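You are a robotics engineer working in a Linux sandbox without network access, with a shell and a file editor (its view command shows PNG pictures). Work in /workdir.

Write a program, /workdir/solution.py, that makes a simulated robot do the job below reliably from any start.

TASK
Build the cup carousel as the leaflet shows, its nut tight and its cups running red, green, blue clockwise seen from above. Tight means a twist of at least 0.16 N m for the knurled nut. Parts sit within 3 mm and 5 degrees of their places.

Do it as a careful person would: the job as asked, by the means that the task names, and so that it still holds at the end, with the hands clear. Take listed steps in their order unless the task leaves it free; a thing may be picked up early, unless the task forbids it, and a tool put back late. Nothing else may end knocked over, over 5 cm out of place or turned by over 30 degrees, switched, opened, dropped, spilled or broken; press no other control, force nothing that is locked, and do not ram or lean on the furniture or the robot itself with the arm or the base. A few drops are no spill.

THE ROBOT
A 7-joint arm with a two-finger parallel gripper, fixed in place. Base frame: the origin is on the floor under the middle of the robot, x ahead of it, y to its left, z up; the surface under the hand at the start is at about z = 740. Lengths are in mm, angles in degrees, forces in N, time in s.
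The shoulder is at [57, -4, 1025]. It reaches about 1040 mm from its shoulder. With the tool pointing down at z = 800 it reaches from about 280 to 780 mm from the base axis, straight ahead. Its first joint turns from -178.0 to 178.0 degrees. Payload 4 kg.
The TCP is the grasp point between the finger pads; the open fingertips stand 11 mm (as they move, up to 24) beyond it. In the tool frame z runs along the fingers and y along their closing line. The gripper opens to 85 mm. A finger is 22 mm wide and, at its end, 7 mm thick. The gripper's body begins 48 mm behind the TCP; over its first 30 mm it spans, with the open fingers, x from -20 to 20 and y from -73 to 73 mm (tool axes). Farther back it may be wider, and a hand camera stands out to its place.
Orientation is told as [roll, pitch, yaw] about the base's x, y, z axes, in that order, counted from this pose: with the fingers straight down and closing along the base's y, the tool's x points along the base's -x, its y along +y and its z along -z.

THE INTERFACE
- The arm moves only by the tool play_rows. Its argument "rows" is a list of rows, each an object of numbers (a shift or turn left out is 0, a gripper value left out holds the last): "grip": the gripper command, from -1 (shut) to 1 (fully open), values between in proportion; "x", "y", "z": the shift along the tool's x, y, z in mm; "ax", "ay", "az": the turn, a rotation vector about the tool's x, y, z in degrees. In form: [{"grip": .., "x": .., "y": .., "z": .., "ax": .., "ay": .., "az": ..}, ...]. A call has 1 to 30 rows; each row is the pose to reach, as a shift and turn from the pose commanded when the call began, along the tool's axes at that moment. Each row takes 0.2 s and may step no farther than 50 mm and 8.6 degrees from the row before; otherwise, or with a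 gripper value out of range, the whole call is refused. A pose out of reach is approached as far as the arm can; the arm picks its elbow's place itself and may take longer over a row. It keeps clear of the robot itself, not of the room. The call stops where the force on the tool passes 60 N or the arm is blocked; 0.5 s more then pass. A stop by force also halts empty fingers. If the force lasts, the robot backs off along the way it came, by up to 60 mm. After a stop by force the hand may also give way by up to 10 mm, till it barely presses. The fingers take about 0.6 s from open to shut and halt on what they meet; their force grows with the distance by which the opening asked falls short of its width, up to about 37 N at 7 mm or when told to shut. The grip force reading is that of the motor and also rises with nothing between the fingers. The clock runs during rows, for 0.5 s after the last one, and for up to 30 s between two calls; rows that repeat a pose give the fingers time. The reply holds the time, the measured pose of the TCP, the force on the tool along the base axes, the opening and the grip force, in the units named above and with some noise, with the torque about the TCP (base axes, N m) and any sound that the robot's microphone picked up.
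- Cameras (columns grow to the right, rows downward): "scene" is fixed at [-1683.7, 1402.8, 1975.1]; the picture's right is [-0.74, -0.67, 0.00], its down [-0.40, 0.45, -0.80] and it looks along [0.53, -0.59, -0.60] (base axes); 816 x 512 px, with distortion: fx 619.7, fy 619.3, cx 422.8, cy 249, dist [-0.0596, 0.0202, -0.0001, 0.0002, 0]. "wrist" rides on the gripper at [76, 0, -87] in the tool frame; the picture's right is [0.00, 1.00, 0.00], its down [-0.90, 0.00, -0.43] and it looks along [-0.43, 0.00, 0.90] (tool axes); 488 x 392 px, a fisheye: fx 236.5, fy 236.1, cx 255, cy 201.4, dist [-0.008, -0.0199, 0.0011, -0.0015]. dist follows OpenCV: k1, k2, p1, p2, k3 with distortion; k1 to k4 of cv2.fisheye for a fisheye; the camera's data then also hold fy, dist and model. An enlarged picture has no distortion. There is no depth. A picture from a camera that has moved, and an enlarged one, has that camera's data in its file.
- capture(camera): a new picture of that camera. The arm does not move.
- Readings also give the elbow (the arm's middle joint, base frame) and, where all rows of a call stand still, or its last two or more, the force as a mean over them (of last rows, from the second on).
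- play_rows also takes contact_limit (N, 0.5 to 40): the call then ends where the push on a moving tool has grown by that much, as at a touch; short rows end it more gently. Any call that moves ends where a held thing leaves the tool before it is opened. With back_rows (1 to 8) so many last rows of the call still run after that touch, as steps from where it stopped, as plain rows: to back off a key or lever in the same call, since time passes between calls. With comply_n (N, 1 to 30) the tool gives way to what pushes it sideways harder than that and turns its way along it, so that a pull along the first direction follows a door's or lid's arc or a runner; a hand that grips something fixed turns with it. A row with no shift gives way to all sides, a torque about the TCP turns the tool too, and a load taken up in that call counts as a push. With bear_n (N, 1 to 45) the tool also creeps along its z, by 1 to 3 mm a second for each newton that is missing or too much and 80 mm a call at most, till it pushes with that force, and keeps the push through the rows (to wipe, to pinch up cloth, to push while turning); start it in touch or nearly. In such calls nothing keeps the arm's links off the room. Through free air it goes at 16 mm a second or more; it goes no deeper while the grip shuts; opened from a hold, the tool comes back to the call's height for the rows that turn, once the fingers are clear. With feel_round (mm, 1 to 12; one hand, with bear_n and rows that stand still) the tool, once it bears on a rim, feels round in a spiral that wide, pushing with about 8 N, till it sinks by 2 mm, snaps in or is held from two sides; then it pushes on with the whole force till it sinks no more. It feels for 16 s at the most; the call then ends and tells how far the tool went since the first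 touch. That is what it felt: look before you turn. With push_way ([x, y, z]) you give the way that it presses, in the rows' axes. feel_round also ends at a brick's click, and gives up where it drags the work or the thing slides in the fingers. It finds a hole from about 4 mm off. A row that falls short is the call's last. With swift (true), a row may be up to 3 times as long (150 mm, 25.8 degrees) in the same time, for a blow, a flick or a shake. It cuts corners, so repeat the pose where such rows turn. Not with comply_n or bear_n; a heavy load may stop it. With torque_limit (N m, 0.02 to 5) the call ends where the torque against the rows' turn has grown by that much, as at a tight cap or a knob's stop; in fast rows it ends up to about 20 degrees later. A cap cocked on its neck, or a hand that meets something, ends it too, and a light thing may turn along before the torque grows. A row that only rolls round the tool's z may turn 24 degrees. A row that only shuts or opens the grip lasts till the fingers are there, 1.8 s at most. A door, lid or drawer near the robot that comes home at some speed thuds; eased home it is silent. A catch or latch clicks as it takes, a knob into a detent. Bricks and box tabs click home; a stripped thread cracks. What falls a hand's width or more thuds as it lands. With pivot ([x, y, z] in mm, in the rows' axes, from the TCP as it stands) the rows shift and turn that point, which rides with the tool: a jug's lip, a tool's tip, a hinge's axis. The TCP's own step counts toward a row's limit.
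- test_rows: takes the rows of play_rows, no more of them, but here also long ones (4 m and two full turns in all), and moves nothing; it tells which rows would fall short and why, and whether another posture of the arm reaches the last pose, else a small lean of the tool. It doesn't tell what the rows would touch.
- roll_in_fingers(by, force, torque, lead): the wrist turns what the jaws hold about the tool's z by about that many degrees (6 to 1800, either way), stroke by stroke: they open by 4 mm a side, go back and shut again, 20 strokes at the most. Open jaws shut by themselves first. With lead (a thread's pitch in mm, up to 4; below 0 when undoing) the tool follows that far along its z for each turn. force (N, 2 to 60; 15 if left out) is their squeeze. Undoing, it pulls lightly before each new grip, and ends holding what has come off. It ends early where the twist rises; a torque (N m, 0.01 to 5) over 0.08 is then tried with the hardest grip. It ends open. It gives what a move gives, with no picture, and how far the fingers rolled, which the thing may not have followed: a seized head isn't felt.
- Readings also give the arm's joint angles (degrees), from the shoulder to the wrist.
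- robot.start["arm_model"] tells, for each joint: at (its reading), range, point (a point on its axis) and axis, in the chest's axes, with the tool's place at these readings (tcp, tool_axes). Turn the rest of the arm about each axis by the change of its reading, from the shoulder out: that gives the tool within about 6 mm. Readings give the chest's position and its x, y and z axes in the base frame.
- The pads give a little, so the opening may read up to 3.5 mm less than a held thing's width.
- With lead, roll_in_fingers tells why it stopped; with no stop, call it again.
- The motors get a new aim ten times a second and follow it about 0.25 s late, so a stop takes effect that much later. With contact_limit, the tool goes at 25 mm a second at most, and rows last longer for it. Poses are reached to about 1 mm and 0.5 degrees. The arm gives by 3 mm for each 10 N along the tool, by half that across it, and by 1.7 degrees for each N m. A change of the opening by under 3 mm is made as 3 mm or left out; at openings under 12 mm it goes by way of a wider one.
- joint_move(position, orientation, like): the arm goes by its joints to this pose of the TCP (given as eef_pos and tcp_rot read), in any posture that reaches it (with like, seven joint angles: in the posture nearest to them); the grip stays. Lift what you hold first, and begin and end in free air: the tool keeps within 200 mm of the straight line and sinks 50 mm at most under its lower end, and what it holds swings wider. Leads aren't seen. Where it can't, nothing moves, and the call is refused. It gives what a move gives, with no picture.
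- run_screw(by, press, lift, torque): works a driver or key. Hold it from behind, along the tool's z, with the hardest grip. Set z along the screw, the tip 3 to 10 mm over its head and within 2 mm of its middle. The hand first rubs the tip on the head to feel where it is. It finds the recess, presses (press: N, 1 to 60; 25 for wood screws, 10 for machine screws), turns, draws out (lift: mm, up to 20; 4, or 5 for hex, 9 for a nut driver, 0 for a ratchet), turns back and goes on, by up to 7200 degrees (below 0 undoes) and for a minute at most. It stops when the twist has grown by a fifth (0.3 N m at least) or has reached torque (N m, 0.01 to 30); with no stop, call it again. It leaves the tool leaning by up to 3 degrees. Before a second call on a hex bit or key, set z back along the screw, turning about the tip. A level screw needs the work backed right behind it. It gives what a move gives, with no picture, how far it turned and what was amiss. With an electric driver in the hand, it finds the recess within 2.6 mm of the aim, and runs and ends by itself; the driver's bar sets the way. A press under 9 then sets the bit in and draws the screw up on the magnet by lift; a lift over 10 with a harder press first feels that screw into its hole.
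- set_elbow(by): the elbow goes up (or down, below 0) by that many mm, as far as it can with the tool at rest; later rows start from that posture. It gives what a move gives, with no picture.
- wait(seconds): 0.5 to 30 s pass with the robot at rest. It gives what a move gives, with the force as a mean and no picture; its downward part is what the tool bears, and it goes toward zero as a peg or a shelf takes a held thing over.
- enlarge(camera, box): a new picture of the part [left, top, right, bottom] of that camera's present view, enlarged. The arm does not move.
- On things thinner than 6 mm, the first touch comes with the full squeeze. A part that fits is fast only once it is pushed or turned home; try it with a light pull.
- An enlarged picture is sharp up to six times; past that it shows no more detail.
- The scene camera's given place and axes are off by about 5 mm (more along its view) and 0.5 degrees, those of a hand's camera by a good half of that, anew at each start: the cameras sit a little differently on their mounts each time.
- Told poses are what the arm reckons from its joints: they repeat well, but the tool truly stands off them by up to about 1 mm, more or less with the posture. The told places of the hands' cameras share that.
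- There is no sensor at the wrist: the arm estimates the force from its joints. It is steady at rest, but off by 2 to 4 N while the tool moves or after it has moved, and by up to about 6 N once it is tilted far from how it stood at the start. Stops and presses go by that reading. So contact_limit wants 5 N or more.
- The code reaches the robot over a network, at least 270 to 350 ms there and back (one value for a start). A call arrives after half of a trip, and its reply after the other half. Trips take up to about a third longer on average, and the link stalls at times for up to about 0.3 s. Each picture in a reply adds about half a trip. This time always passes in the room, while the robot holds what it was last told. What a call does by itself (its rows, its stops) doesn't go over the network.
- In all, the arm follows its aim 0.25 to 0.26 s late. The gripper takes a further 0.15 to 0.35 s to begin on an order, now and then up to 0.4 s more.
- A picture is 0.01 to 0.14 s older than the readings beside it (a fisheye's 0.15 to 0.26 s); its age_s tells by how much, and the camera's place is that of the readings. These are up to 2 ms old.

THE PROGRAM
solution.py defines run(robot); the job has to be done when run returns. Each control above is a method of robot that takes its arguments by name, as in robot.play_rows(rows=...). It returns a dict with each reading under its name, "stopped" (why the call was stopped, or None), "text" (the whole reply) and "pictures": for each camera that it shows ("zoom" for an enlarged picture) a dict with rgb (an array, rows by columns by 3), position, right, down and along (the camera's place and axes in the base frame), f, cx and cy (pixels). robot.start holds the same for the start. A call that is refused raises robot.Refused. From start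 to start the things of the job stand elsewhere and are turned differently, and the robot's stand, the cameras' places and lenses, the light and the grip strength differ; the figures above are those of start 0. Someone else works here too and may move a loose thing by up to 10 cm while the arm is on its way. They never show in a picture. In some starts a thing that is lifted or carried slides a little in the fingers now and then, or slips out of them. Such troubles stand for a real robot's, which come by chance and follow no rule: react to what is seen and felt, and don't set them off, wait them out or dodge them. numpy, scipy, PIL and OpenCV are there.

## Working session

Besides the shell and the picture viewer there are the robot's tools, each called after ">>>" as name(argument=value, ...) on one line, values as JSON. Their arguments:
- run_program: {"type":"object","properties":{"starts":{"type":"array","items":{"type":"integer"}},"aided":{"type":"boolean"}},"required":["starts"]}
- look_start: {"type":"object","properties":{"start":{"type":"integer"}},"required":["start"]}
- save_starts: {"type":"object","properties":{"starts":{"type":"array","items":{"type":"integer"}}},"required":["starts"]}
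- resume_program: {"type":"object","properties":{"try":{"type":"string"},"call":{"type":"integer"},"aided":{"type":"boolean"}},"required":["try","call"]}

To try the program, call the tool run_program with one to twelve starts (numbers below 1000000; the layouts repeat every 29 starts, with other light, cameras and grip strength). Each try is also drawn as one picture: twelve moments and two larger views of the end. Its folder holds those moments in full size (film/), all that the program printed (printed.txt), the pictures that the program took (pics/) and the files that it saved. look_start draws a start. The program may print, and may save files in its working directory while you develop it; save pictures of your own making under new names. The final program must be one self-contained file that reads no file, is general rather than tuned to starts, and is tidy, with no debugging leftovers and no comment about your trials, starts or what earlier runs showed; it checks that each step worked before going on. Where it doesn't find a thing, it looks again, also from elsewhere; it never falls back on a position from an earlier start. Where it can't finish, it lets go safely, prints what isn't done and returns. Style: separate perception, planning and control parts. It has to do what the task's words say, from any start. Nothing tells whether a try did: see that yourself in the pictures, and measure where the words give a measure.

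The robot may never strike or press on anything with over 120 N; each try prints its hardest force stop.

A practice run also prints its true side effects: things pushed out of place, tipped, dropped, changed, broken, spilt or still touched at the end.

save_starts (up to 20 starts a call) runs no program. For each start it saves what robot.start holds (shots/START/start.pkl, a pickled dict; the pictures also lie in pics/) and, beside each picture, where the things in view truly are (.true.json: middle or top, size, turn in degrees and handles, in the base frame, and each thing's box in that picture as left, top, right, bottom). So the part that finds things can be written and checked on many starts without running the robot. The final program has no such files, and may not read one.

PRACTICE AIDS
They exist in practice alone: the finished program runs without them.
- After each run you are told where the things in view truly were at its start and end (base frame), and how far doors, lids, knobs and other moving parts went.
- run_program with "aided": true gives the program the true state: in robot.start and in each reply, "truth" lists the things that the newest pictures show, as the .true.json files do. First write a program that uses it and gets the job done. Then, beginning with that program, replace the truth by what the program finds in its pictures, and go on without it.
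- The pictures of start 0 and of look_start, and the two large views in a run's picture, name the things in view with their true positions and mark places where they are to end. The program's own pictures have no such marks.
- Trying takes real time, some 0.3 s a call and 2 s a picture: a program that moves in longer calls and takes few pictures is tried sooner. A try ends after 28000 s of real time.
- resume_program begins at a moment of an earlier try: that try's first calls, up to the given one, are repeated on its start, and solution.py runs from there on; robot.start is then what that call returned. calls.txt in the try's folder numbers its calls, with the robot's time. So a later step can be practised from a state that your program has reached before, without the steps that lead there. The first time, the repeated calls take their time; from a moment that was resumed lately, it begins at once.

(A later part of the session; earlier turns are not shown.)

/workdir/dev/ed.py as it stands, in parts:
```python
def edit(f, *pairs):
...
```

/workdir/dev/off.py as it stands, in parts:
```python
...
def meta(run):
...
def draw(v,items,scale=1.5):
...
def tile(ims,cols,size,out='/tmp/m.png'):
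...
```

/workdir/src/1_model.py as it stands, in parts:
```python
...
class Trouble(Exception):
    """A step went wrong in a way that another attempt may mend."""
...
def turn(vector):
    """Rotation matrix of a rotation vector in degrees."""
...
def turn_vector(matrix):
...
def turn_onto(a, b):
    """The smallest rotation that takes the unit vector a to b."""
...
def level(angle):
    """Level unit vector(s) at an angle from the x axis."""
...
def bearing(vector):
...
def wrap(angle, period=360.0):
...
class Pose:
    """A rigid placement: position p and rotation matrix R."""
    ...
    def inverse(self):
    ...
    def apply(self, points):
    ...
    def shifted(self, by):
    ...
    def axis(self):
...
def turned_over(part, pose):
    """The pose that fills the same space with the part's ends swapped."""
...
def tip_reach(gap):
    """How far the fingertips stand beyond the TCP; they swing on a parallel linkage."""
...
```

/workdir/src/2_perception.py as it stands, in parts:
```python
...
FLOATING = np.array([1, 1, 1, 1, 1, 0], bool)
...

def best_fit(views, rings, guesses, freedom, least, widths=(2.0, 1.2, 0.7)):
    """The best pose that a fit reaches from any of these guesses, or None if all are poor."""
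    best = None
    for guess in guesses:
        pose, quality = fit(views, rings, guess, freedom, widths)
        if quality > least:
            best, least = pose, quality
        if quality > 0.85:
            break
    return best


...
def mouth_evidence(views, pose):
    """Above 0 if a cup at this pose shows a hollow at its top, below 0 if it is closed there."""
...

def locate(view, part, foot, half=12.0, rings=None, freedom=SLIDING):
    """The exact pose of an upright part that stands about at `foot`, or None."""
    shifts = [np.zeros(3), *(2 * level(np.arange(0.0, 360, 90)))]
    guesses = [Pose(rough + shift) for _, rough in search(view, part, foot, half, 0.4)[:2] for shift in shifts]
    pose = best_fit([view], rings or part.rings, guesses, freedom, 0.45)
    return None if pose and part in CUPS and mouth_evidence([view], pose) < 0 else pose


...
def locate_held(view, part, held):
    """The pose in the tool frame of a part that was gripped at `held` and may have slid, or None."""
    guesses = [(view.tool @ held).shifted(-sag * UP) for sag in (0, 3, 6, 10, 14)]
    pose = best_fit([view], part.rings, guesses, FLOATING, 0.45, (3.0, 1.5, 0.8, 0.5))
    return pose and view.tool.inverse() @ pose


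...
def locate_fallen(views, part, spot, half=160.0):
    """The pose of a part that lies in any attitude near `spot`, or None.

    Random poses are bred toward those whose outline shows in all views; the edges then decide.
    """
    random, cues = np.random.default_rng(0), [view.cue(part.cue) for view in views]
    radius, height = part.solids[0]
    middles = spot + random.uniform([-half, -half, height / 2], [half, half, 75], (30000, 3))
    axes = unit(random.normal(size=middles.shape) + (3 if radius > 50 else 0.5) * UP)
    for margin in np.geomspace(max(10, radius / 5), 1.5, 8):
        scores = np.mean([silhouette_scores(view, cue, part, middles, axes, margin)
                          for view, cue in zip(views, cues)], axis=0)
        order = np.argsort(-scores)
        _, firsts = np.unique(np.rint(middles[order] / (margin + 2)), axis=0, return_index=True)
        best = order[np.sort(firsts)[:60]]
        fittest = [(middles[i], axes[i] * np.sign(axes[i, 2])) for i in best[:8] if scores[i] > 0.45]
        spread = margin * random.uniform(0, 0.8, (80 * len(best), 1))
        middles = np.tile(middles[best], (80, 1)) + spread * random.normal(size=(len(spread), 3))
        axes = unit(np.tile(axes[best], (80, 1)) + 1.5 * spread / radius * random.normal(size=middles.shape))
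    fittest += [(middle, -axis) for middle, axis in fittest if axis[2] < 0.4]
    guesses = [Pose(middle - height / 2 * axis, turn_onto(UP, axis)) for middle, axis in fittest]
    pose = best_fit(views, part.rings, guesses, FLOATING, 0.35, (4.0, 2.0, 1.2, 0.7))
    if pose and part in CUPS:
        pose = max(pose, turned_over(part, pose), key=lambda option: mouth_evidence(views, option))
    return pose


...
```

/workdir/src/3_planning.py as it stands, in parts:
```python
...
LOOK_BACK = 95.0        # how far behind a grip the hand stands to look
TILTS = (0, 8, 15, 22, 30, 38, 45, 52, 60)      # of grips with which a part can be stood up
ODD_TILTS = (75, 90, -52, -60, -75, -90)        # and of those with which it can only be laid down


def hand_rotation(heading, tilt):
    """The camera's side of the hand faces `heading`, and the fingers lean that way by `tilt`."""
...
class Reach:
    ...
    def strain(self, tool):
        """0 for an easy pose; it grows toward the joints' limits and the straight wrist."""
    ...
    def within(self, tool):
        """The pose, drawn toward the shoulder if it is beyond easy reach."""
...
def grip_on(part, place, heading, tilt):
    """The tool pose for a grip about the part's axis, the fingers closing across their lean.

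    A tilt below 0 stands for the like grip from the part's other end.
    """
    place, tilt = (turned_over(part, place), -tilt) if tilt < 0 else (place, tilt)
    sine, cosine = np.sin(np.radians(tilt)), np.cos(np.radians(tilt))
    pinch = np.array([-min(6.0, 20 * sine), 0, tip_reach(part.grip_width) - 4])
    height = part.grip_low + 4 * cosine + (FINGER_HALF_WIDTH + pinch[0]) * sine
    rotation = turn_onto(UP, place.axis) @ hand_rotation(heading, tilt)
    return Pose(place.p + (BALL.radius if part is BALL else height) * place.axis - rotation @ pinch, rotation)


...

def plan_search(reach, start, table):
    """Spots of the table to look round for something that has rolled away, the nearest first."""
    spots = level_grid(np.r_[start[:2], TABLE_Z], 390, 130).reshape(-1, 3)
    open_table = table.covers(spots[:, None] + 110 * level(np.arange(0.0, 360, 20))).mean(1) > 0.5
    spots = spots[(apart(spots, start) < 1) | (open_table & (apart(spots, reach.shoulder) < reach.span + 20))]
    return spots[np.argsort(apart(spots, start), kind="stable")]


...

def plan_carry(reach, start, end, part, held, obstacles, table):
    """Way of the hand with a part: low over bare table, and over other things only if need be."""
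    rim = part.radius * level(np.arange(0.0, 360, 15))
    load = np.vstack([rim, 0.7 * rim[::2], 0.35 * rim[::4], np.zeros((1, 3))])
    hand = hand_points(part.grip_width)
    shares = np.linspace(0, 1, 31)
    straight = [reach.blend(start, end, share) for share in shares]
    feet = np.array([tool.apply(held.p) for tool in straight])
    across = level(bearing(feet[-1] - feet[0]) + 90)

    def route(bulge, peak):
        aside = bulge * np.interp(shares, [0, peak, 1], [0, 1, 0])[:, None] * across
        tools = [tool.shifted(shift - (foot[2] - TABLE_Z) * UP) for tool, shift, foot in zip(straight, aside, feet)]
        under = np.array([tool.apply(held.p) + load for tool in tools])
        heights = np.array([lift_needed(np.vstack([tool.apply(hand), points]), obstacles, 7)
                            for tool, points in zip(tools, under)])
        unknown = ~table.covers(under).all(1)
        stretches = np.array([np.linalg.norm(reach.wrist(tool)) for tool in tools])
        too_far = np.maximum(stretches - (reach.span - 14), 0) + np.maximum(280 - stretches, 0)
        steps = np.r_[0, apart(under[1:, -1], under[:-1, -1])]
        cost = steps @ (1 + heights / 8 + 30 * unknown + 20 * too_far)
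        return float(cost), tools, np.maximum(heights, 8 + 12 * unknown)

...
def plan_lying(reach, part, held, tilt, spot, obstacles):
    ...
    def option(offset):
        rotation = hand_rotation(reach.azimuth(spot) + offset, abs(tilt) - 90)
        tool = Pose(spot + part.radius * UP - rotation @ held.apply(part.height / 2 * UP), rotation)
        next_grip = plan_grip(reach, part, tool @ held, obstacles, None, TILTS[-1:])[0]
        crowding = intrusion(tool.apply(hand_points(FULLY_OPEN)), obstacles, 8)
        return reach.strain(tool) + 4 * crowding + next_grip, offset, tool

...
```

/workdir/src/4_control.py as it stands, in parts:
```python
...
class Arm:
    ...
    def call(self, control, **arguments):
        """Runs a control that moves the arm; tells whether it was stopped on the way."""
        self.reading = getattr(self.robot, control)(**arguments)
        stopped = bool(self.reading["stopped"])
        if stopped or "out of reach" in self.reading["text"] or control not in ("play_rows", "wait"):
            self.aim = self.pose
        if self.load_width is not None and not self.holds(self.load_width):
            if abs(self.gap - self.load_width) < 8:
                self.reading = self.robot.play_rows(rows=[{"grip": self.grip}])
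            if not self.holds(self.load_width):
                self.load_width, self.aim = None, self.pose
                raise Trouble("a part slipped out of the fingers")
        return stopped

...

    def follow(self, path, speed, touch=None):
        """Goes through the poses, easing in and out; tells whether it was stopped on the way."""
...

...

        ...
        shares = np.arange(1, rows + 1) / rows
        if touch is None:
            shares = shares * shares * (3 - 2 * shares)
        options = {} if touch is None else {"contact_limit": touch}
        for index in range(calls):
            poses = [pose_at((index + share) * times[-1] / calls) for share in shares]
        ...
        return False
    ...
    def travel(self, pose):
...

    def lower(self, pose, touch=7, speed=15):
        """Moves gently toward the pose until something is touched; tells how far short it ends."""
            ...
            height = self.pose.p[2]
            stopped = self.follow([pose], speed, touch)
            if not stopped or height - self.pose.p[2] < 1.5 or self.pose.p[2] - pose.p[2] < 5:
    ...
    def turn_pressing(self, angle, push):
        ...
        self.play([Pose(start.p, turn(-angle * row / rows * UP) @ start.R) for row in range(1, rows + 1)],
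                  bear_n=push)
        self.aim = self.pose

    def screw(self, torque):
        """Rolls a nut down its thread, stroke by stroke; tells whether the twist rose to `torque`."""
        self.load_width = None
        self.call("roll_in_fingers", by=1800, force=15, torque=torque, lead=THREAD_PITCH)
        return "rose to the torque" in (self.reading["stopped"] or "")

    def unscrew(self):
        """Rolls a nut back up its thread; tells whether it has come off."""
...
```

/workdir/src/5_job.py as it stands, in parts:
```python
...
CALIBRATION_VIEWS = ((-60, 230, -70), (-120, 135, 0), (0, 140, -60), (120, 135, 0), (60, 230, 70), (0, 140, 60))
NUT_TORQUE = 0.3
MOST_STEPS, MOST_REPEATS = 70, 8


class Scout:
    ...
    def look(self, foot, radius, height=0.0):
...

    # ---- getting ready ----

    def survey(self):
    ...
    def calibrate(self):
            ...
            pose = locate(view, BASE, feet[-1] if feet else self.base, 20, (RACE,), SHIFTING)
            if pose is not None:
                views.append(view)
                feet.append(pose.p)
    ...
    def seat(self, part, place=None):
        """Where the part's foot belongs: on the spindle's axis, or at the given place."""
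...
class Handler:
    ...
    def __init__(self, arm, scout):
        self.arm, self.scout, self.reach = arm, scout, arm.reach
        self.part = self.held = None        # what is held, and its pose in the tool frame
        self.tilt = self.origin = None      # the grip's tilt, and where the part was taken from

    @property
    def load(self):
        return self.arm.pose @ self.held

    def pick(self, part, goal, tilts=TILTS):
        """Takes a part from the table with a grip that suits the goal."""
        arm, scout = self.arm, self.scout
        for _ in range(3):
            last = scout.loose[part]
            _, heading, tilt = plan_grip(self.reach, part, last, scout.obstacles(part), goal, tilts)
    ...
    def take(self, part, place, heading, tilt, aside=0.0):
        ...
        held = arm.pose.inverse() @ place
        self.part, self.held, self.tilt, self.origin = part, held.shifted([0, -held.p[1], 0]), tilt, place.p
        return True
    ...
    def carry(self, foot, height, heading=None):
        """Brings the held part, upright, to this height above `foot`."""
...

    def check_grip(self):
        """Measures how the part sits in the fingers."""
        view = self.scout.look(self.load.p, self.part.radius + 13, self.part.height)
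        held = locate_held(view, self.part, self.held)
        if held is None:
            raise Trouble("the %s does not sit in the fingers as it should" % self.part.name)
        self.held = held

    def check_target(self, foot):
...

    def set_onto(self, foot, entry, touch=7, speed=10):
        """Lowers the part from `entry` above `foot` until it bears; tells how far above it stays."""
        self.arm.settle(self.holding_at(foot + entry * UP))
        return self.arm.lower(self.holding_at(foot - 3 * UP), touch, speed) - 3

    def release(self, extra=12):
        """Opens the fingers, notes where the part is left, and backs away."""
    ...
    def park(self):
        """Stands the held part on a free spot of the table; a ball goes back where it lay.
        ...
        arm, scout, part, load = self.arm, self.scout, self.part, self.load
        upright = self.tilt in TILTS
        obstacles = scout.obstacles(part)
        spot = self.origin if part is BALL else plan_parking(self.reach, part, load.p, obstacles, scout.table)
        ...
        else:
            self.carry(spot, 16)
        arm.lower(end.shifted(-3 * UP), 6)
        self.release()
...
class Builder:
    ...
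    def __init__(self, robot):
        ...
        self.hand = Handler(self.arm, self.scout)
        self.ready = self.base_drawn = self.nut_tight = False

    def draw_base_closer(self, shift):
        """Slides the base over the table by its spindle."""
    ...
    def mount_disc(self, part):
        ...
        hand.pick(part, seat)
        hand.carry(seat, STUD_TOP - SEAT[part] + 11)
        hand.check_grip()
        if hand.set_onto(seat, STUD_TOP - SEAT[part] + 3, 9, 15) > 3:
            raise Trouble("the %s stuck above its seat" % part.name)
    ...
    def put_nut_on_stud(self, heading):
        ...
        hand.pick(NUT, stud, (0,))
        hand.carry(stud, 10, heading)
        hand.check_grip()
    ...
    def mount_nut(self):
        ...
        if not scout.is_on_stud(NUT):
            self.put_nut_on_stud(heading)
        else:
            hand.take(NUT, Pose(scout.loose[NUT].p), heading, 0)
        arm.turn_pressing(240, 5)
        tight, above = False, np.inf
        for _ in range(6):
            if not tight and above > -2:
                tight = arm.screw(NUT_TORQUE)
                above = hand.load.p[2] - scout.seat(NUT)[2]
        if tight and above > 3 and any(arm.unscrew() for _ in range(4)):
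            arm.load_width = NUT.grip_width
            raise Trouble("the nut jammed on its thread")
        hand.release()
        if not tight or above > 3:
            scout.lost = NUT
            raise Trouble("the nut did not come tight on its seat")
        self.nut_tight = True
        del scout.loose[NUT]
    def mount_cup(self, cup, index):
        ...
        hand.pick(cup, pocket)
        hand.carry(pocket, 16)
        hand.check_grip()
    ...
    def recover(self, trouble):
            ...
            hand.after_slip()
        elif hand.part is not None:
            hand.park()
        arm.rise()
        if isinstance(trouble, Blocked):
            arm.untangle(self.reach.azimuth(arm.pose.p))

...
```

```bash
cd /workdir && for f in $(grep -l "stuck above its seat" runs/019*/log.txt runs/020*/log.txt); do echo $f; grep -B9 "stuck above its seat" $f | grep "^#\|!!!" | cut -c1-200; done; for d in $(ls -d runs/02[1-9]* runs/03* 2>/dev/null); do echo $d; head -c 900 $d/printed.txt; done
```

```text
runs/019_start1008/log.txt
#186 386.9 play {'rows': 3} [502.9, 456.3, 849.3] F [0.9, 0.1, -1.1] g 33.5 21.0 j [52, 44, 11, 80, -12, 41, 8]  move<settle<set_onto<mount_disc
#187 390.0 play {'rows': 14, 'contact_limit': 9} [503.2, 455.5, 825.0] F [0.4, -0.8, -1.2] g 33.5 21.1 j [52, 46, 10, 82, -12, 38, 9] stopped in row 11: the force on the tool changed by as much as was
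#188 391.7 play {'rows': 6, 'contact_limit': 9} [503.0, 455.7, 824.9] F [-0.5, -1.1, -0.7] g 33.5 20.6 j [52, 46, 11, 82, -12, 37, 8] stopped in row 4: the force on the tool changed by as much as was 
!!!!! the turntable stuck above its seat.
runs/020_start1014/log.txt
#190 418.6 play {'rows': 3} [533.1, 446.0, 848.7] F [-0.8, 0.4, -4.4] g 33.7 45.0 j [34, 48, -18, 75, 19, 45, -13]  move<settle<set_onto<mount_disc
#191 420.1 play {'rows': 3} [533.1, 446.2, 849.2] F [-0.9, 1.8, -4.7] g 33.7 44.6 j [34, 48, -18, 75, 19, 45, -13]  move<settle<set_onto<mount_disc
#192 422.6 play {'rows': 14, 'contact_limit': 9} [532.8, 446.0, 834.9] F [-2.1, -1.1, -4.0] g 33.7 44.9 j [34, 49, -18, 75, 19, 44, -13] stopped in row 8: the force on the tool changed by as much as w
#193 424.2 play {'rows': 10, 'contact_limit': 9} [532.6, 446.4, 833.9] F [-0.9, 0.8, -6.3] g 33.7 45.4 j [34, 49, -18, 75, 19, 43, -13] stopped in row 4: the force on the tool changed by as much as wa
!!!!! the turntable stuck above its seat.
runs/020_start1019/log.txt
#192 401.9 play {'rows': 3} [602.9, 316.9, 784.5] F [2.6, -0.7, -4.5] g 32.7 27.4 j [24, 50, -10, 84, 15, 32, -11]  move<carry<carry<mount_disc
#193 408.0 play {'rows': 26} [488.7, 556.0, 856.5] F [1.8, -1.4, -3.2] g 32.7 27.8 j [45, 54, -16, 61, 17, 52, -10]  move<carry<carry<mount_disc
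#194 PIC [118, 84, 390, 356] look<check_grip<mount_disc
#195 410.0 play {'rows': 3} [488.2, 555.9, 849.3] F [2.2, -0.2, -2.3] g 32.7 27.6 j [45, 54, -16, 62, 17, 51, -10]  move<settle<set_onto<mount_disc
#196 413.5 play {'rows': 14, 'contact_limit': 9} [488.2, 555.7, 820.8] F [1.2, -1.7, -4.2] g 32.4 27.8 j [46, 56, -15, 64, 18, 47, -11] stopped in row 13: the force on the tool changed by as much as w
#197 415.1 play {'rows': 5, 'contact_limit': 9} [488.3, 555.8, 820.8] F [0.2, -2.6, -4.1] g 32.4 27.8 j [46, 56, -16, 64, 18, 47, -10] stopped in row 4: the force on the tool changed by as much as was
!!!!! the turntable stuck above its seat.
#219 PIC [119, 85, 391, 357] look<check_grip<mount_disc
#220 460.4 play {'rows': 3} [488.2, 555.7, 849.2] F [2.0, -0.6, -3.5] g 32.4 27.8 j [46, 54, -15, 62, 16, 50, -9]  move<settle<set_onto<mount_disc
#221 461.8 play {'rows': 3} [489.0, 556.0, 848.6] F [0.9, -1.1, -3.3] g 32.4 27.8 j [46, 54, -15, 62, 16, 50, -9]  move<settle<set_onto<mount_disc
#222 463.3 play {'rows': 3} [489.0, 556.0, 848.9] F [0.9, -1.2, -3.3] g 32.4 27.8 j [46, 54, -15, 62, 16, 50, -9]  move<settle<set_onto<mount_disc
#223 464.8 play {'rows': 3} [488.2, 555.9, 849.0] F [0.9, -1.1, -3.8] g 32.4 27.7 j [46, 54, -15, 62, 16, 50, -9]  move<settle<set_onto<mount_disc
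#224 467.3 play {'rows': 15, 'contact_limit': 9} [488.3, 555.8, 834.2] F [1.3, -2.0, -3.9] g 32.4 28.1 j [46, 55, -15, 63, 16, 49, -10] stopped in row 8: the force on the tool changed by as much as wa
#225 469.0 play {'rows': 10, 'contact_limit': 9} [488.8, 556.5, 835.1] F [2.1, -1.4, -4.9] g 32.4 27.4 j [46, 55, -15, 63, 16, 49, -10] stopped in row 4: the force on the tool changed by as much as wa
!!!!! the turntable stuck above its seat.
runs/021_start1019
start [488.2, 555.9, 849.1] [0.1, 15.6, -127.6] [0.9, -1.1, -3.8] [0.18, 0.29, -0.01] 32.4 
comply [488.5, 555.7, 813.0] [-0.7, 15.1, -126.9] [2.3, -1.4, 1.6] [-0.04, 0.38, 0.14] 32.4 
wait [488.5, 555.7, 812.9] [-0.6, 15.0, -126.9] [2.6, -0.6, 2.4] [-0.05, 0.36, 0.13] 32.4 
runs/022_start1019
start [488.0, 555.9, 849.2] [0.3, 15.2, -127.4] [2.2, -0.2, -2.3] [0.16, 0.49, -0.05] 32.7 
comply [487.8, 555.4, 813.4] [0.8, 16.7, -126.8] [1.6, -2.2, -0.4] [0.32, 0.49, 0.01] 32.4 
wait [487.7, 555.4, 813.4] [0.8, 16.7, -126.8] [2.0, -1.8, 0.3] [0.33, 0.5, 0.01] 32.4 
runs/023_start1014
start [533.2, 446.3, 849.2] [-0.5, 14.4, -137.1] [-0.9, 1.8, -4.7] [-0.26, -0.36, -0.22] 33.7 
comply [531.9, 445.4, 813.6] [-0.7, 15.9, -136.7] [-0.4, 3.1, -0.1] [-0.18, -0.49, -0.12] 33.7 
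wait [531.9, 445.4, 813.6] [-0.7, 15.9, -136.7] [-0.2, 3.5, 0.1] [-0.19, -0.5, -0.13] 33.7 
```

```bash
cd /workdir && grep -h -A1 "roll {" runs/020_start1014/log.txt | cut -c1-330; echo; for d in runs/019_* runs/020_*; do echo $d $(grep -h -A1 "roll {" $d/log.txt | grep -o "rolled[^,']*\|\[[0-9. ,]*\] F" | tr '\n' ' '); done | cut -c1-260
```

```text
#245 584.9 roll {'by': 1800, 'force': 15, 'torque': 0.3, 'lead': 1.25} [532.3, 446.0, 835.7] F [-0.5, 0.2, -2.0] g 43.6 0.1 j [53, 58, 25, 54, -23, 71, -158]  screw<mount_nut
    TEXT ['fingers rolled: 770.0', 'strokes: 5'] [-0.04, -0.23, 0.05]
#246 658.6 roll {'by': 1800, 'force': 15, 'torque': 0.3, 'lead': 1.25} [531.6, 445.3, 834.9] F [0.0, 1.0, -1.9] g 42.5 0.0 j [54, 58, 28, 55, -24, 71, -157]  screw<mount_nut
    TEXT ['fingers rolled: 900.0', 'strokes: 6'] [-0.17, -0.21, -0.01]
#247 697.2 roll {'by': 1800, 'force': 15, 'torque': 0.3, 'lead': 1.25} [531.7, 445.5, 834.9] F [-0.5, 1.0, -1.3] g 42.8 0.0 j [40, 57, -8, 53, 7, 69, -3] the twist at the wrist rose to the torque asked for screw<mount_nut
    TEXT ['fingers rolled: 244.0', 'strokes: 4', 'stopped: the twist at the wrist rose to the torque asked for'] [0.0, -0.21, -0.19]
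#248 766.5 roll {'by': -1800, 'force': 30, 'lead': -1.25} [532.7, 446.7, 838.0] F [-1.8, 0.8, -1.3] g 44.5 0.0 j [30, 63, -40, 51, 36, 76, 164]  unscrew<<genexpr><mount_nut
    TEXT ['fingers rolled: -721.0', 'strokes: 6'] [-0.04, -0.5, 0.0]
#249 837.5 roll {'by': -1800, 'force': 30, 'lead': -1.25} [532.1, 446.3, 839.8] F [-1.4, 0.7, -1.1] g 44.8 0.0 j [30, 62, -37, 51, 34, 76, 155]  unscrew<<genexpr><mount_nut
    TEXT ['fingers rolled: -710.0', 'strokes: 5'] [-0.14, -0.32, -0.12]
#250 909.3 roll {'by': -1800, 'force': 30, 'lead': -1.25} [532.3, 446.2, 842.2] F [-0.8, 0.5, -1.8] g 44.8 0.0 j [30, 62, -38, 51, 34, 75, 156]  unscrew<<genexpr><mount_nut
    TEXT ['fingers rolled: -720.0', 'strokes: 5'] [-0.02, -0.2, -0.09]
#251 928.9 roll {'by': -1800, 'force': 30, 'lead': -1.25} [532.7, 445.7, 847.8] F [-2.1, 0.2, -3.7] g 30.1 45.3 j [30, 62, -38, 51, 34, 76, 156] it has come off its thread and is still held unscrew<<genexpr><mount_nut
    TEXT ['fingers rolled: -180.0', 'strokes: 2', 'stopped: it has come off its thread and is still held'] [0.01, -0.5, -0.11]
--
#281 1058.0 roll {'by': 1800, 'force': 15, 'torque': 0.3, 'lead': 1.25} [532.6, 446.0, 834.7] F [-0.6, 1.4, -0.5] g 44.5 0.0 j [55, 59, 31, 55, -28, 72, -166]  screw<mount_nut
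    TEXT ['fingers rolled: 780.0', 'strokes: 5'] [-0.34, -0.3, 0.01]
#282 1131.6 roll {'by': 1800, 'force': 15, 'torque': 0.3, 'lead': 1.25} [531.9, 445.8, 832.5] F [-2.3, 1.1, -1.7] g 44.5 0.0 j [54, 58, 29, 56, -26, 70, -157]  screw<mount_nut
    TEXT ['fingers rolled: 890.0', 'strokes: 6'] [-0.18, -0.58, 0.03]
#283 1170.4 roll {'by': 1800, 'force': 15, 'torque': 0.3, 'lead': 1.25} [532.3, 446.0, 832.4] F [-0.2, 1.6, -2.4] g 43.6 0.1 j [41, 57, -7, 54, 6, 68, -9] the twist at the wrist rose to the torque asked for screw<mount_nut
    TEXT ['fingers rolled: 219.0', 'strokes: 4', 'stopped: the twist at the wrist rose to the torque asked for'] [-0.24, -0.14, -0.08]

runs/019_start1000 [546.2, 490.5, 834.8] F rolled: 770.0 [546.2, 489.6, 833.5] F rolled: 720.0 [546.7, 490.5, 832.2] F rolled: 415.0
runs/019_start1001 [587.0, 465.8, 834.8] F rolled: 760.0 [587.4, 465.7, 832.9] F rolled: 720.0 [588.0, 465.9, 832.2] F rolled: 446.0
runs/019_start1002 [505.9, 333.0, 834.1] F rolled: 790.0 [505.4, 332.7, 831.2] F rolled: 900.0 [505.0, 332.8, 830.3] F rolled: 218.0
runs/019_start1003 [453.0, 391.0, 833.6] F rolled: 790.0 [452.2, 390.0, 831.6] F rolled: 720.0 [452.5, 390.0, 831.3] F rolled: 399.0
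runs/019_start1004 [587.2, 309.1, 833.2] F rolled: 780.0 [587.5, 309.0, 829.4] F rolled: 900.0 [587.1, 308.9, 829.1] F rolled: 219.0
runs/019_start1005 [454.4, 469.1, 835.5] F rolled: 780.0 [454.5, 469.5, 832.3] F rolled: 900.0 [454.4, 469.2, 831.2] F rolled: 219.0
runs/019_start1006 [475.7, 275.2, 834.1] F rolled: 800.0 [476.0, 274.7, 832.2] F rolled: 720.0 [475.4, 274.4, 830.6] F rolled: 399.0
runs/019_start1007 [504.7, 332.3, 834.4] F rolled: 790.0 [504.4, 332.2, 832.0] F rolled: 900.0 [504.5, 332.1, 831.6] F rolled: 232.0
runs/019_start1008 [502.4, 454.7, 833.8] F rolled: 780.0 [502.4, 454.8, 829.9] F rolled: 900.0 [502.3, 454.9, 829.9] F rolled: 233.0
runs/019_start1009 [531.7, 454.2, 835.1] F rolled: 770.0 [531.4, 454.1, 833.3] F rolled: 900.0 [531.3, 453.8, 833.1] F rolled: 244.0
runs/019_start1010 [495.6, 395.5, 833.4] F rolled: 790.0 [495.7, 395.5, 831.4] F rolled: 900.0 [495.4, 395.2, 831.6] F rolled: 219.0
runs/019_start1011 [574.1, 468.2, 834.1] F rolled: 760.0 [573.6, 467.8, 830.9] F rolled: 720.0 [574.6, 468.7, 829.2] F rolled: 424.0
runs/020_start1012 [526.3, 382.2, 834.7] F rolled: 780.0 [526.0, 382.5, 832.7] F rolled: 900.0 [526.0, 382.2, 831.6] F rolled: 219.0
runs/020_start1013 [551.1, 451.0, 833.5] F rolled: 770.0 [550.4, 450.7, 831.5] F rolled: 720.0 [550.7, 450.9, 830.9] F rolled: 445.0
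runs/020_start1014 [532.3, 446.0, 835.7] F rolled: 770.0 [531.6, 445.3, 834.9] F rolled: 900.0 [531.7, 445.5, 834.9] F rolled: 244.0 [532.7, 446.7, 838.0] F rolled: -721.0 [532.1, 446.3, 839.8] F rolled: -710.0 [532.3, 446.2, 842.2] F rolled: -720.0 [532.7, 44
runs/020_start1015 [577.8, 319.5, 834.0] F rolled: 780.0 [576.9, 318.9, 830.9] F rolled: 720.0 [577.1, 319.3, 829.0] F rolled: 446.0
runs/020_start1016 [558.1, 305.1, 833.5] F rolled: 790.0 [557.7, 304.0, 831.0] F rolled: 720.0 [557.8, 304.0, 829.9] F rolled: 399.0
runs/020_start1017 rolled: 790.0 rolled: 720.0 rolled: 373.0
runs/020_start1018 [591.0, 356.9, 833.4] F rolled: 770.0 [590.6, 356.5, 830.7] F rolled: 910.0 [590.8, 356.8, 829.5] F rolled: 219.0
runs/020_start1019 [487.9, 555.9, 832.9] F rolled: 760.0 [488.0, 555.1, 830.6] F rolled: 900.0 [488.1, 556.0, 829.7] F rolled: 244.0
runs/020_start1020 [597.7, 436.9, 832.3] F rolled: 760.0 [598.0, 438.2, 830.3] F rolled: 900.0 [597.4, 437.1, 829.1] F rolled: 244.0
runs/020_start1021 [559.7, 400.1, 835.5] F rolled: 770.0 [559.8, 400.6, 832.8] F rolled: 900.0 [560.0, 400.6, 832.7] F rolled: 244.0
runs/020_start1022 [528.2, 318.5, 833.5] F rolled: 790.0 [529.0, 318.4, 832.1] F rolled: 720.0 [528.7, 318.3, 831.2] F rolled: 399.0
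runs/020_start1023 [526.1, 253.9, 833.0] F rolled: 800.0 [526.1, 254.1, 830.1] F rolled: 900.0 [526.2, 254.3, 829.4] F rolled: 240.0
```

```bash
cd /workdir && cp -r src /tmp/src_v18 && cat dev/ed.py && python3 - <<'EOF'
import sys; sys.path.insert(0,'dev')
from ed import edit
edit('src/4_control.py',
('''        if stopped or "out of reach" in self.reading["text"] or control not in ("play_rows", "wait"):
            self.aim = self.pose
''','''        yielding = "comply_n" in arguments or "bear_n" in arguments or control not in ("play_rows", "wait")
        if stopped or yielding or "out of reach" in self.reading["text"]:
            self.aim = self.pose
'''),
('''    def follow(self, path, speed, touch=None):''','''    def follow(self, path, speed, **options):'''),
('''        if touch is None:
            shares = shares * shares * (3 - 2 * shares)
        options = {} if touch is None else {"contact_limit": touch}
''','''        if "contact_limit" not in options:
            shares = shares * shares * (3 - 2 * shares)
'''),
('''    def lower(self, pose, touch=7, speed=15):''','''    def lower(self, pose, touch=7, speed=15, **options):'''),
('''            stopped = self.follow([pose], speed, touch)''','''            stopped = self.follow([pose], speed, contact_limit=touch, **options)'''),
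('''                  bear_n=push)
        self.aim = self.pose
''','''                  bear_n=push)
'''),
('''        """Rolls a nut down its thread, stroke by stroke; tells whether the twist rose to `torque`."""''',
 '''        """Rolls a nut down its thread, stroke by stroke: (how far, whether the twist rose to `torque`)."""'''),
('''        return "rose to the torque" in (self.reading["stopped"] or "")''',
 '''        return self.reading["fingers rolled"], "rose to the torque" in (self.reading["stopped"] or "")'''),
)
edit('src/3_planning.py',
('''TILTS = (0, 8, 15, 22, 30, 38, 45, 52, 60)      # of grips with which a part can be stood up
ODD_TILTS = (75, 90, -52, -60, -75, -90)        # and of those with which it can only be laid down
''','''TILTS = (0, 8, 15, 22, 30, 38, 45, 52, 60)      # of grips with which a part can be stood up
ODD_TILTS = (75, 90, -90, -105, -120, -128)     # and of those with which it can only be laid down
'''),
('''    A tilt below 0 stands for the like grip from the part's other end.
    """
    place, tilt = (turned_over(part, place), -tilt) if tilt < 0 else (place, tilt)
    sine, cosine = np.sin(np.radians(tilt)), np.cos(np.radians(tilt))
    pinch = np.array([-min(6.0, 20 * sine), 0, tip_reach(part.grip_width) - 4])
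    height = part.grip_low + 4 * cosine + (FINGER_HALF_WIDTH + pinch[0]) * sine
''','''    With a tilt of -90 or less, the hand comes from the part's other end.
    """
    place, tilt = (turned_over(part, place), tilt + 180) if tilt <= -90 else (place, tilt)
    sine, cosine = np.sin(np.radians(tilt)), np.cos(np.radians(tilt))
    pinch = np.array([-np.clip(20 * sine, -6, 6), 0, tip_reach(part.grip_width) - 4])
    height = part.grip_low + 4 * cosine + (FINGER_HALF_WIDTH - abs(pinch[0])) * abs(sine)
'''),
('''def plan_search(reach, start, table):''','''def plan_look_into(reach, middle, axis):
    """A pose from which the camera looks slantwise at one end of a cup that lies on its side."""
    azimuth = reach.azimuth(middle)
    far_end = level(azimuth + wrap(bearing(axis) - azimuth, 180))
    from_near = Pose(middle - 150 * far_end + 125 * UP, hand_rotation(azimuth, 38))
    from_far = Pose(middle + 150 * far_end - 75 * level(azimuth) + 125 * UP, hand_rotation(azimuth, 0))
    return reach.within(from_near if reach.strain(from_near) < reach.strain(from_far) + 10 else from_far)


def plan_search(reach, start, table):'''),
('''    """Way of the hand with a part: low over bare table, and over other things only if need be."""
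''','''    """Way of the hand with a part: low over bare table, and over other things only if need be."""
    clearance = carry_height(part)
'''),
('''def plan_carry(reach, start, end, part, held, obstacles, table):''','''def carry_height(part):
    """Room under a carried part: enough for it to sag in the fingers, too little for a bad fall."""
    return 8.0 if part is BALL else 20.0 if part in CUPS else 14.0


def plan_carry(reach, start, end, part, held, obstacles, table):'''),
('''np.vstack([tool.apply(hand), points]), obstacles, 7)''','''np.vstack([tool.apply(hand), points]), obstacles, 7)'''),
('''        return float(cost), tools, np.maximum(heights, 8 + 12 * unknown)''',
 '''        return float(cost), tools, np.maximum(heights + clearance - 8, np.where(unknown, 20, clearance))'''),
('''        rotation = hand_rotation(reach.azimuth(spot) + offset, abs(tilt) - 90)''',
 '''        rotation = hand_rotation(reach.azimuth(spot) + offset, tilt - 90 * np.sign(tilt))'''),
)
edit('src/2_perception.py',
('''    guesses = [(view.tool @ held).shifted(-sag * UP) for sag in (0, 3, 6, 10, 14)]
    pose = best_fit([view], part.rings, guesses, FLOATING, 0.45, (3.0, 1.5, 0.8, 0.5))
    return pose and view.tool.inverse() @ pose
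''','''    def between_pads(pose):
        in_hand = view.tool.inverse() @ pose
        return abs(in_hand.apply(part.height / 2 * UP)[1]) < 2.5 and abs(in_hand.axis[1]) < 0.1

    for swings, least in (((0,), 0.6), (range(-60, 61, 10), 0.45)):
        guesses = [(view.tool @ Pose(np.zeros(3), turn([0, swing, 0])) @ held).shifted(-sag * UP)
                   for swing in swings for sag in (0, 3, 6, 10, 14)]
        pose = best_fit([view], part.rings, guesses, FLOATING, least, (3.0, 1.5, 0.8, 0.5), between_pads)
        if pose is not None:
            return view.tool.inverse() @ pose
    return None
'''),
('''def best_fit(views, rings, guesses, freedom, least, widths=(2.0, 1.2, 0.7)):''',
 '''def best_fit(views, rings, guesses, freedom, least, widths=(2.0, 1.2, 0.7), possible=bool):'''),
('''        if quality > least:
            best, least = pose, quality
        if quality > 0.85:
            break
''','''        if quality > least and possible(pose):
            best, least = pose, quality
        if least > 0.85:
            break
'''),
('''    pose = best_fit(views, part.rings, guesses, FLOATING, 0.35, (4.0, 2.0, 1.2, 0.7))
    if pose and part in CUPS:
        pose = max(pose, turned_over(part, pose), key=lambda option: mouth_evidence(views, option))
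    return pose
''','''    return best_fit(views, part.rings, guesses, FLOATING, 0.35, (4.0, 2.0, 1.2, 0.7))
'''),
('''def locate(view, part, foot,''','''def with_mouth_found(views, cup, pose):
    """The cup's pose or its reverse, whichever has the mouth where the views show it."""
    return max(pose, turned_over(cup, pose), key=lambda option: mouth_evidence(views, option))


def locate(view, part, foot,'''),
)
edit('src/5_job.py',
('''NUT_TORQUE = 0.3
''','''NUT_TORQUE = 0.3
# A nut that comes tight after less turning than this has not reached its seat.
NUT_LEAST_TURN = 360 * (STUD_TOP - SEAT[NUT] - 3.5) / THREAD_PITCH
'''),
('''            if pose is not None:
                # The nut's two''','''            if pose is not None and part in CUPS:
                return with_mouth_found([self.look_into(part, pose)] if 60 < pose.lean < 120 else views, part, pose)
            if pose is not None:
                # The nut's two'''),
('''    # ---- getting ready ----
''','''    def look_into(self, cup, pose):
        middle = pose.apply(cup.height / 2 * UP)
        self.arm.travel(plan_look_into(self.reach, middle, pose.axis))
        return self.look(middle, cup.height)

    # ---- getting ready ----
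'''),
('''        self.part = self.held = None        # what is held, and its pose in the tool frame
        self.tilt = self.origin = None      # the grip's tilt, and where the part was taken from

    @property
    def load(self):
        return self.arm.pose @ self.held
''','''        self.part = self.held = None    # what is held, and its pose in the tool frame
        self.origin = None              # where it was taken from

    @property
    def load(self):
        return self.arm.pose @ self.held

    @property
    def tilt(self):
        """The lean of the fingers at which the held part is upright."""
        return float(np.degrees(np.arctan2(self.held.axis[0], -self.held.axis[2])))
'''),
('''        self.part, self.held, self.tilt, self.origin = part, held.shifted([0, -held.p[1], 0]), tilt, place.p''',
 '''        self.part, self.held, self.origin = part, held.shifted([0, -held.p[1], 0]), place.p'''),
('''    def check_grip(self):
        """Measures how the part sits in the fingers."""
        view = self.scout.look(self.load.p, self.part.radius + 13, self.part.height)
        held = locate_held(view, self.part, self.held)
        if held is None:
            raise Trouble("the %s does not sit in the fingers as it should" % self.part.name)
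        self.held = held
''','''    def measure_grip(self):
        """Looks how the part sits in the fingers; tells whether that could be seen."""
        view = self.scout.look(self.load.p, self.part.radius + 13, self.part.height)
        held = locate_held(view, self.part, self.held)
        self.held = held or self.held
        return held is not None

    def check_grip(self):
        if not self.measure_grip() or self.load.lean > 8:
            raise Trouble("the %s does not sit in the fingers as it should" % self.part.name)
'''),
('''    def set_onto(self, foot, entry, touch=7, speed=10):''','''    def set_onto(self, foot, entry, touch, speed, **options):'''),
('''foot - 3 * UP), touch, speed) - 3''','''foot - 3 * UP), touch, speed, **options) - 3'''),
('''        upright = self.tilt in TILTS
''','''        upright = -30 < self.tilt < 68
'''),
('''            self.carry(spot, 16)
''','''            self.carry(spot, 16)
'''),
('''        hand.carry(seat, STUD_TOP - SEAT[part] + 11)
        hand.check_grip()
        if hand.set_onto(seat, STUD_TOP - SEAT[part] + 3, 9, 15) > 3:''','''        hand.carry(seat, STUD_TOP - SEAT[part] + 16)
        hand.check_grip()
        if hand.set_onto(seat, STUD_TOP - SEAT[part] + 3, 14, 15, comply_n=2) > 3:'''),
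('''        hand.carry(stud, 10, heading)''','''        hand.carry(stud, 14, heading)'''),
('''        hand.carry(pocket, 16)''','''        hand.carry(pocket, 24)'''),
('''        self.ready = self.base_drawn = self.nut_tight = False
''','''        self.ready = self.base_drawn = self.nut_tight = False
        self.nut_turned = 0.0   # since it was put on the stud
'''),
('''            self.put_nut_on_stud(heading)
        else:''','''            self.nut_turned = 0.0
            self.put_nut_on_stud(heading)
        else:'''),
('''        tight, above = False, np.inf
        for _ in range(6):
            if not tight and above > -2:
                tight = arm.screw(NUT_TORQUE)
                above = hand.load.p[2] - scout.seat(NUT)[2]
        if tight and above > 3 and any(arm.unscrew() for _ in range(4)):
            arm.load_width = NUT.grip_width
            raise Trouble("the nut jammed on its thread")
        hand.release()
        if not tight or above > 3:
''','''        for _ in range(6):
            turned, tight = arm.screw(NUT_TORQUE)
            self.nut_turned += turned
            if tight or hand.load.p[2] < scout.seat(NUT)[2] - 2:
                break
        jammed = tight and self.nut_turned < NUT_LEAST_TURN
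        if jammed and any(arm.unscrew() for _ in range(4)):
            arm.load_width = NUT.grip_width
            raise Trouble("the nut jammed on its thread")
        hand.release()
        if jammed or not tight:
'''),
('''        elif hand.part is not None:
            hand.park()
''','''        elif hand.part is not None:
            if hand.part is not BALL:
                hand.measure_grip()
            hand.park()
'''),
)
EOF
./build.sh none
```

```text
def edit(f, *pairs):
    s=open(f).read()
    for a,b in pairs:
        assert s.count(a)==1,(f,s.count(a),a[:70])
        s=s.replace(a,b)
    open(f,'w').write(s)
1910 solution.py
```

```bash
cd /workdir && cat dev/ev_held.py; cat > /tmp/t1.py <<'EOF'
import sys,time; sys.path.insert(0,'dev')
from off import *
parts={p.name:p for p in (CAGE,TURNTABLE,NUT)+CUPS}
ims=[]
for run in sorted(glob.glob('runs/019_*')+glob.glob('runs/020_*')):
    for n,m in meta(run)['meta'].items():
        if 'check_grip' in m['who']:
            v=view(run,n); p=parts[m['load'][0]]; h=Pose(m['load'][1],m['load'][2]); t=time.time()
            r=locate_held(v,p,h); t=time.time()-t
            if r is None: print(run,n,p.name,None,round(t,1)); ims.append(draw(v,[(p.rings,v.tool@h)])); continue
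            d=r.p-h.p; a=turn_vector(turn_onto(h.axis,r.axis))
            if np.abs(d).max()>2 or np.abs(a).max()>3 or t>1:
                print(run,n,p.name,d,a,round(t,1)); ims.append(draw(v,[(p.rings,v.tool@r)]))
tile(ims[:12],4,400)
EOF
python3 /tmp/t1.py
```

```text
import sys; sys.path.insert(0,'dev')
from off import *
from multiprocessing import Pool
NAMES={p.name:p for p in (CAGE,TURNTABLE,NUT,BALL)+CUPS}
def one(run):
    out=[]
    for n,m in meta(run)['meta'].items():
        if 'check_grip' in m['who']:
            v=view(run,n); part=NAMES[m['load'][0]]; held=Pose(*m['load'][1:]); p=locate_held(v,part,held)
            out.append(('grip',part.name[-3:],run,n,np.full(6,9.) if p is None else np.r_[p.p-held.p,turn_vector(turn_onto(held.axis,p.axis))]))
    return out
if __name__=='__main__':
    R=sum(Pool(8).map(one,sorted(glob.glob(sys.argv[1]))),[])
    for k in ('age','ble','nut','cup'):
        a=np.array([r[4] for r in R if r[1]==k]); print(k,len(a),'mean',a.mean(0),'sd',a.std(0),'max',np.abs(a).max(0))
runs/020_start1021 212 turntable [-1.04  0.11  3.81] [ 0.33 -0.12  0.09] 0.1
runs/020_start1021 283 green cup [-28.83   3.23  -6.19] [ -3.88 -36.28  -1.33] 1.4
runs/020_start1021 370 green cup [11.3  -0.11 17.95] [-0.29 17.27 -0.04] 1.5
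runs/020_start1023 273 green cup [-0.32 -0.25  3.84] [-0.14 -0.25 -0.02] 0.0
```

View /tmp/m.png

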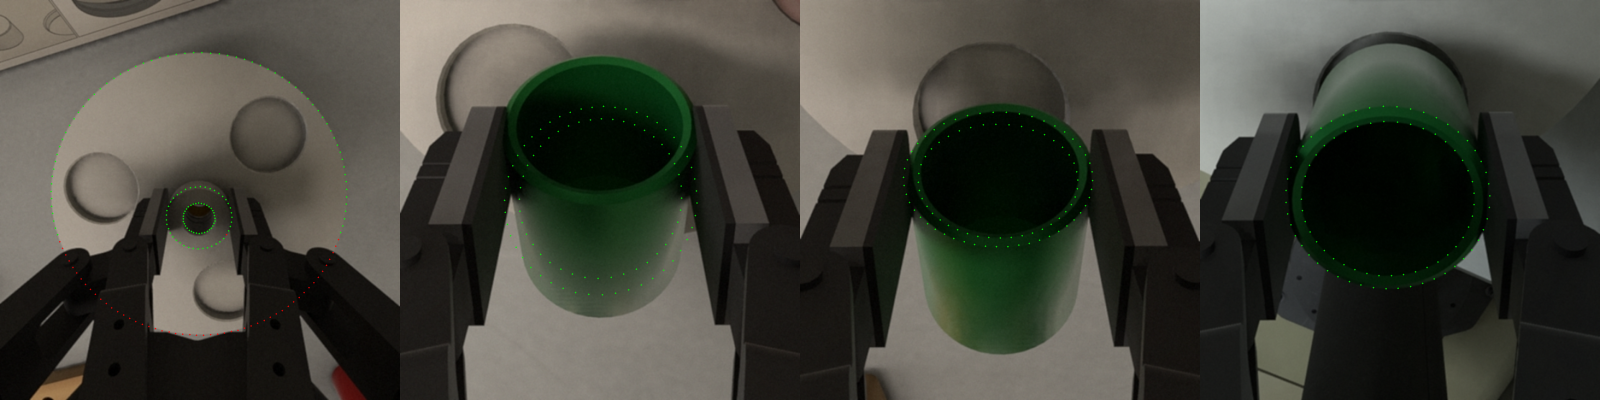

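```bash
cd /workdir && python3 - <<'EOF'
import sys,time; sys.path.insert(0,'dev')
from off import *
for n in (283,370):
    v=view('runs/020_start1021',n); print(v.m['who'], v.tool.p, v.m['load'][1]); print([ (t['name'],t.get('middle'),t.get('turn')) for t in v.m['truth'] if 'cup' in t['name']] if v.m['truth'] else None)
EOF
sed -n '/^#366/,/^#385/p' runs/020_start1021/log.txt | cut -c1-220 | head -60
```

```text
look<check_grip<mount_cup [529.65 351.44 845.8 ] [-16.14   0.    44.93]
[('sorting cup', None, None), ('sorting cup', None, None), ('sorting cup', None, None)]
look<check_grip<mount_cup [509.8  376.32 842.87] [-6.88  0.   45.48]
[('sorting cup', None, None), ('sorting cup', None, None), ('sorting cup', None, None)]
#366 950.2 play {'rows': 10, 'contact_limit': 7} [473.8, 295.0, 785.8] F [-1.5, 3.1, 1.6] g 54.0 0.1 j [55, 44, 25, 100, -20, 35, -31]  lower<take<pick<mount_cup
#367 951.7 play {'rows': {'grip': -0.17647058823529416}} [473.8, 295.1, 786.0] F [-1.3, 3.1, 1.5] g 39.2 13.7 j [55, 44, 25, 100, -20, 35, -31]  set_gap<grasp<take<pick<mount_cup
    plan_carry [[473, 295, 8], [459, 318, 14], [450, 338, 36], [465, 347, 53], [480, 357, 53], [495, 366, 53], [509, 376, 57]]
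#368 953.2 play {'rows': 3} [473.5, 294.9, 794.4] F [-1.0, 3.1, -2.3] g 39.2 13.7 j [56, 43, 26, 100, -20, 36, -31]  move<carry<carry<mount_cup
#369 956.6 play {'rows': 13} [509.9, 376.4, 842.9] F [-0.9, 1.4, 2.2] g 38.9 16.1 j [45, 43, 9, 83, -9, 47, 7]  move<carry<carry<mount_cup
#370 PIC [185, 178, 323, 316] look<check_grip<mount_cup
    fit r20 n2 [503.56, 373.12, 794.07] lean 7.7 d=[-5.84, -2.97, -2.8] q=0.25
    fit r20 n2 [497.85, 371.23, 794.13] lean 18.3 d=[-11.55, -4.86, 0.26] q=0.35
    fit r20 n2 [499.1, 373.37, 791.13] lean 14.8 d=[-10.3, -2.72, 0.26] q=0.40
    fit r20 n2 [500.25, 368.05, 782.32] lean 12.4 d=[-9.14, -8.04, -4.55] q=0.52
    fit r20 n2 [506.19, 368.85, 782.38] lean 11.3 d=[-3.2, -7.24, -0.49] q=0.52
    locate_held ('green cup', 'SLID [-14.1, 0.4, 12.7] turn [-0.1, -12.2, -0.0]')
#371 PIC [137, 10, 402, 272] look<check_target<mount_cup
    fit r84 n4 [559.72, 400.39, 777.0] lean 0.0 d=[0.24, -0.29, 0.0] q=0.52
#372 959.4 play {'rows': 4} [509.3, 375.9, 850.5] F [-1.6, 2.5, -0.9] g 38.9 16.1 j [44, 37, 7, 98, -11, 26, 9]  move<settle<set_onto<mount_cup
#373 960.8 play {'rows': 3} [509.2, 376.0, 850.1] F [-1.6, 2.4, -1.0] g 38.9 15.5 j [44, 37, 7, 97, -11, 26, 9]  move<settle<set_onto<mount_cup
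#374 962.2 play {'rows': 3} [509.0, 375.2, 850.2] F [-1.1, 2.8, -0.5] g 38.9 15.9 j [44, 37, 7, 98, -11, 26, 9]  move<settle<set_onto<mount_cup
#375 964.3 play {'rows': 8, 'contact_limit': 6} [509.4, 375.3, 846.0] F [-1.3, 1.2, 1.9] g 38.9 16.3 j [44, 37, 7, 98, -11, 24, 10] stopped in row 6: the force on the tool changed by as much as was aske lower<set_onto<mo
#376 966.4 play {'rows': 6, 'contact_limit': 6} [508.5, 375.8, 840.1] F [-1.8, 1.4, 2.5] g 38.9 16.4 j [44, 38, 6, 98, -11, 24, 10]  lower<set_onto<mount_cup
#377 967.8 play {'rows': {'grip': 0.22352941176470598}} [507.9, 375.3, 838.9] F [-2.8, 1.3, 1.0] g 52.5 0.0 j [44, 38, 6, 99, -11, 23, 10]  set_gap<release<mount_cup
#378 969.9 play {'rows': 6} [502.6, 371.5, 883.1] F [-1.4, 2.9, 0.2] g 52.5 0.1 j [45, 33, 8, 97, -9, 30, 8]  move<release<mount_cup
#379 972.0 play {'rows': 5} [558.7, 400.6, 926.5] F [-1.0, 0.7, 0.6] g 52.5 0.1 j [41, 51, 7, 48, -6, 81, 3]  move<travel<hover<inspect
#380 973.4 play {'rows': {'grip': 1.0}} [558.6, 400.7, 926.8] F [-1.0, 0.8, 0.7] g 85.1 0.0 j [41, 51, 7, 48, -6, 81, 3]  set_gap<hover<inspect
#381 PIC [149, 64, 361, 266] look<inspect
    fit r84 n3 [559.85, 400.39, 777.0] lean 0.0 d=[0.74, -1.61, 0.0] q=0.56
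    fit r84 n3 [559.85, 400.39, 777.0] lean 0.0 d=[-1.26, -1.61, 0.0] q=0.56
    fit r84 n3 [559.86, 403.23, 777.0] lean 0.0 d=[0.76, -0.77, 0.0] q=0.27
    fit r84 n3 [557.06, 402.69, 777.0] lean 0.0 d=[-0.05, 0.69, 0.0] q=0.22
    fit r84 n3 [559.85, 400.39, 777.0] lean 0.0 d=[0.74, 0.39, 0.0] q=0.56
    fit r84 n4 [559.87, 400.39, 777.0] lean 0.0 d=[0.02, 0.0, 0.0] q=0.68
    fit r20 n2 [504.78, 377.46, 780.7] lean 0.0 d=[-1.1, -0.94, 0.0] q=0.23
    fit r20 n2 [507.06, 379.03, 780.7] lean 0.0 d=[-0.82, 0.63, 0.0] q=0.13
    fit r20 n2 [507.28, 380.17, 780.7] lean 0.0 d=[1.4, -0.24, 0.0] q=0.19
    fit r20 n2 [504.77, 377.46, 780.7] lean 0.0 d=[0.88, -0.94, 0.0] q=0.22
    fit r20 n2 [506.62, 375.44, 780.7] lean 0.0 d=[0.73, -0.97, 0.0] q=0.27
    fit r20 n2 [604.11, 365.61, 780.7] lean 0.0 d=[0.08, 0.42, 0.0] q=0.98
    fit r20 n2 [604.12, 365.7, 780.89] lean 0.0 d=[0.01, 0.09, 0.19] q=0.98
===== turntable lost green cup [None, None, 'red cup'] [559.87, 400.39, 740.0]
#382 978.3 play {'rows': 17} [508.6, 376.0, 940.1] F [0.7, 0.8, -0.5] g 85.1 0.0 j [51, 43, 24, 65, -16, 75, -69]  move<travel<hover<circle<find
#383 PIC [128, 21, 381, 266] look<circle<find<retrieve
#384 983.0 play {'rows': 17} [509.0, 376.4, 940.1] F [-0.2, 1.1, -0.2] g 85.1 0.0 j [43, 42, 6, 64, -4, 74, 2]  move<travel<hover<circle<find
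#385 PIC [128, 20, 381, 265] look<circle<find<retrieve
```

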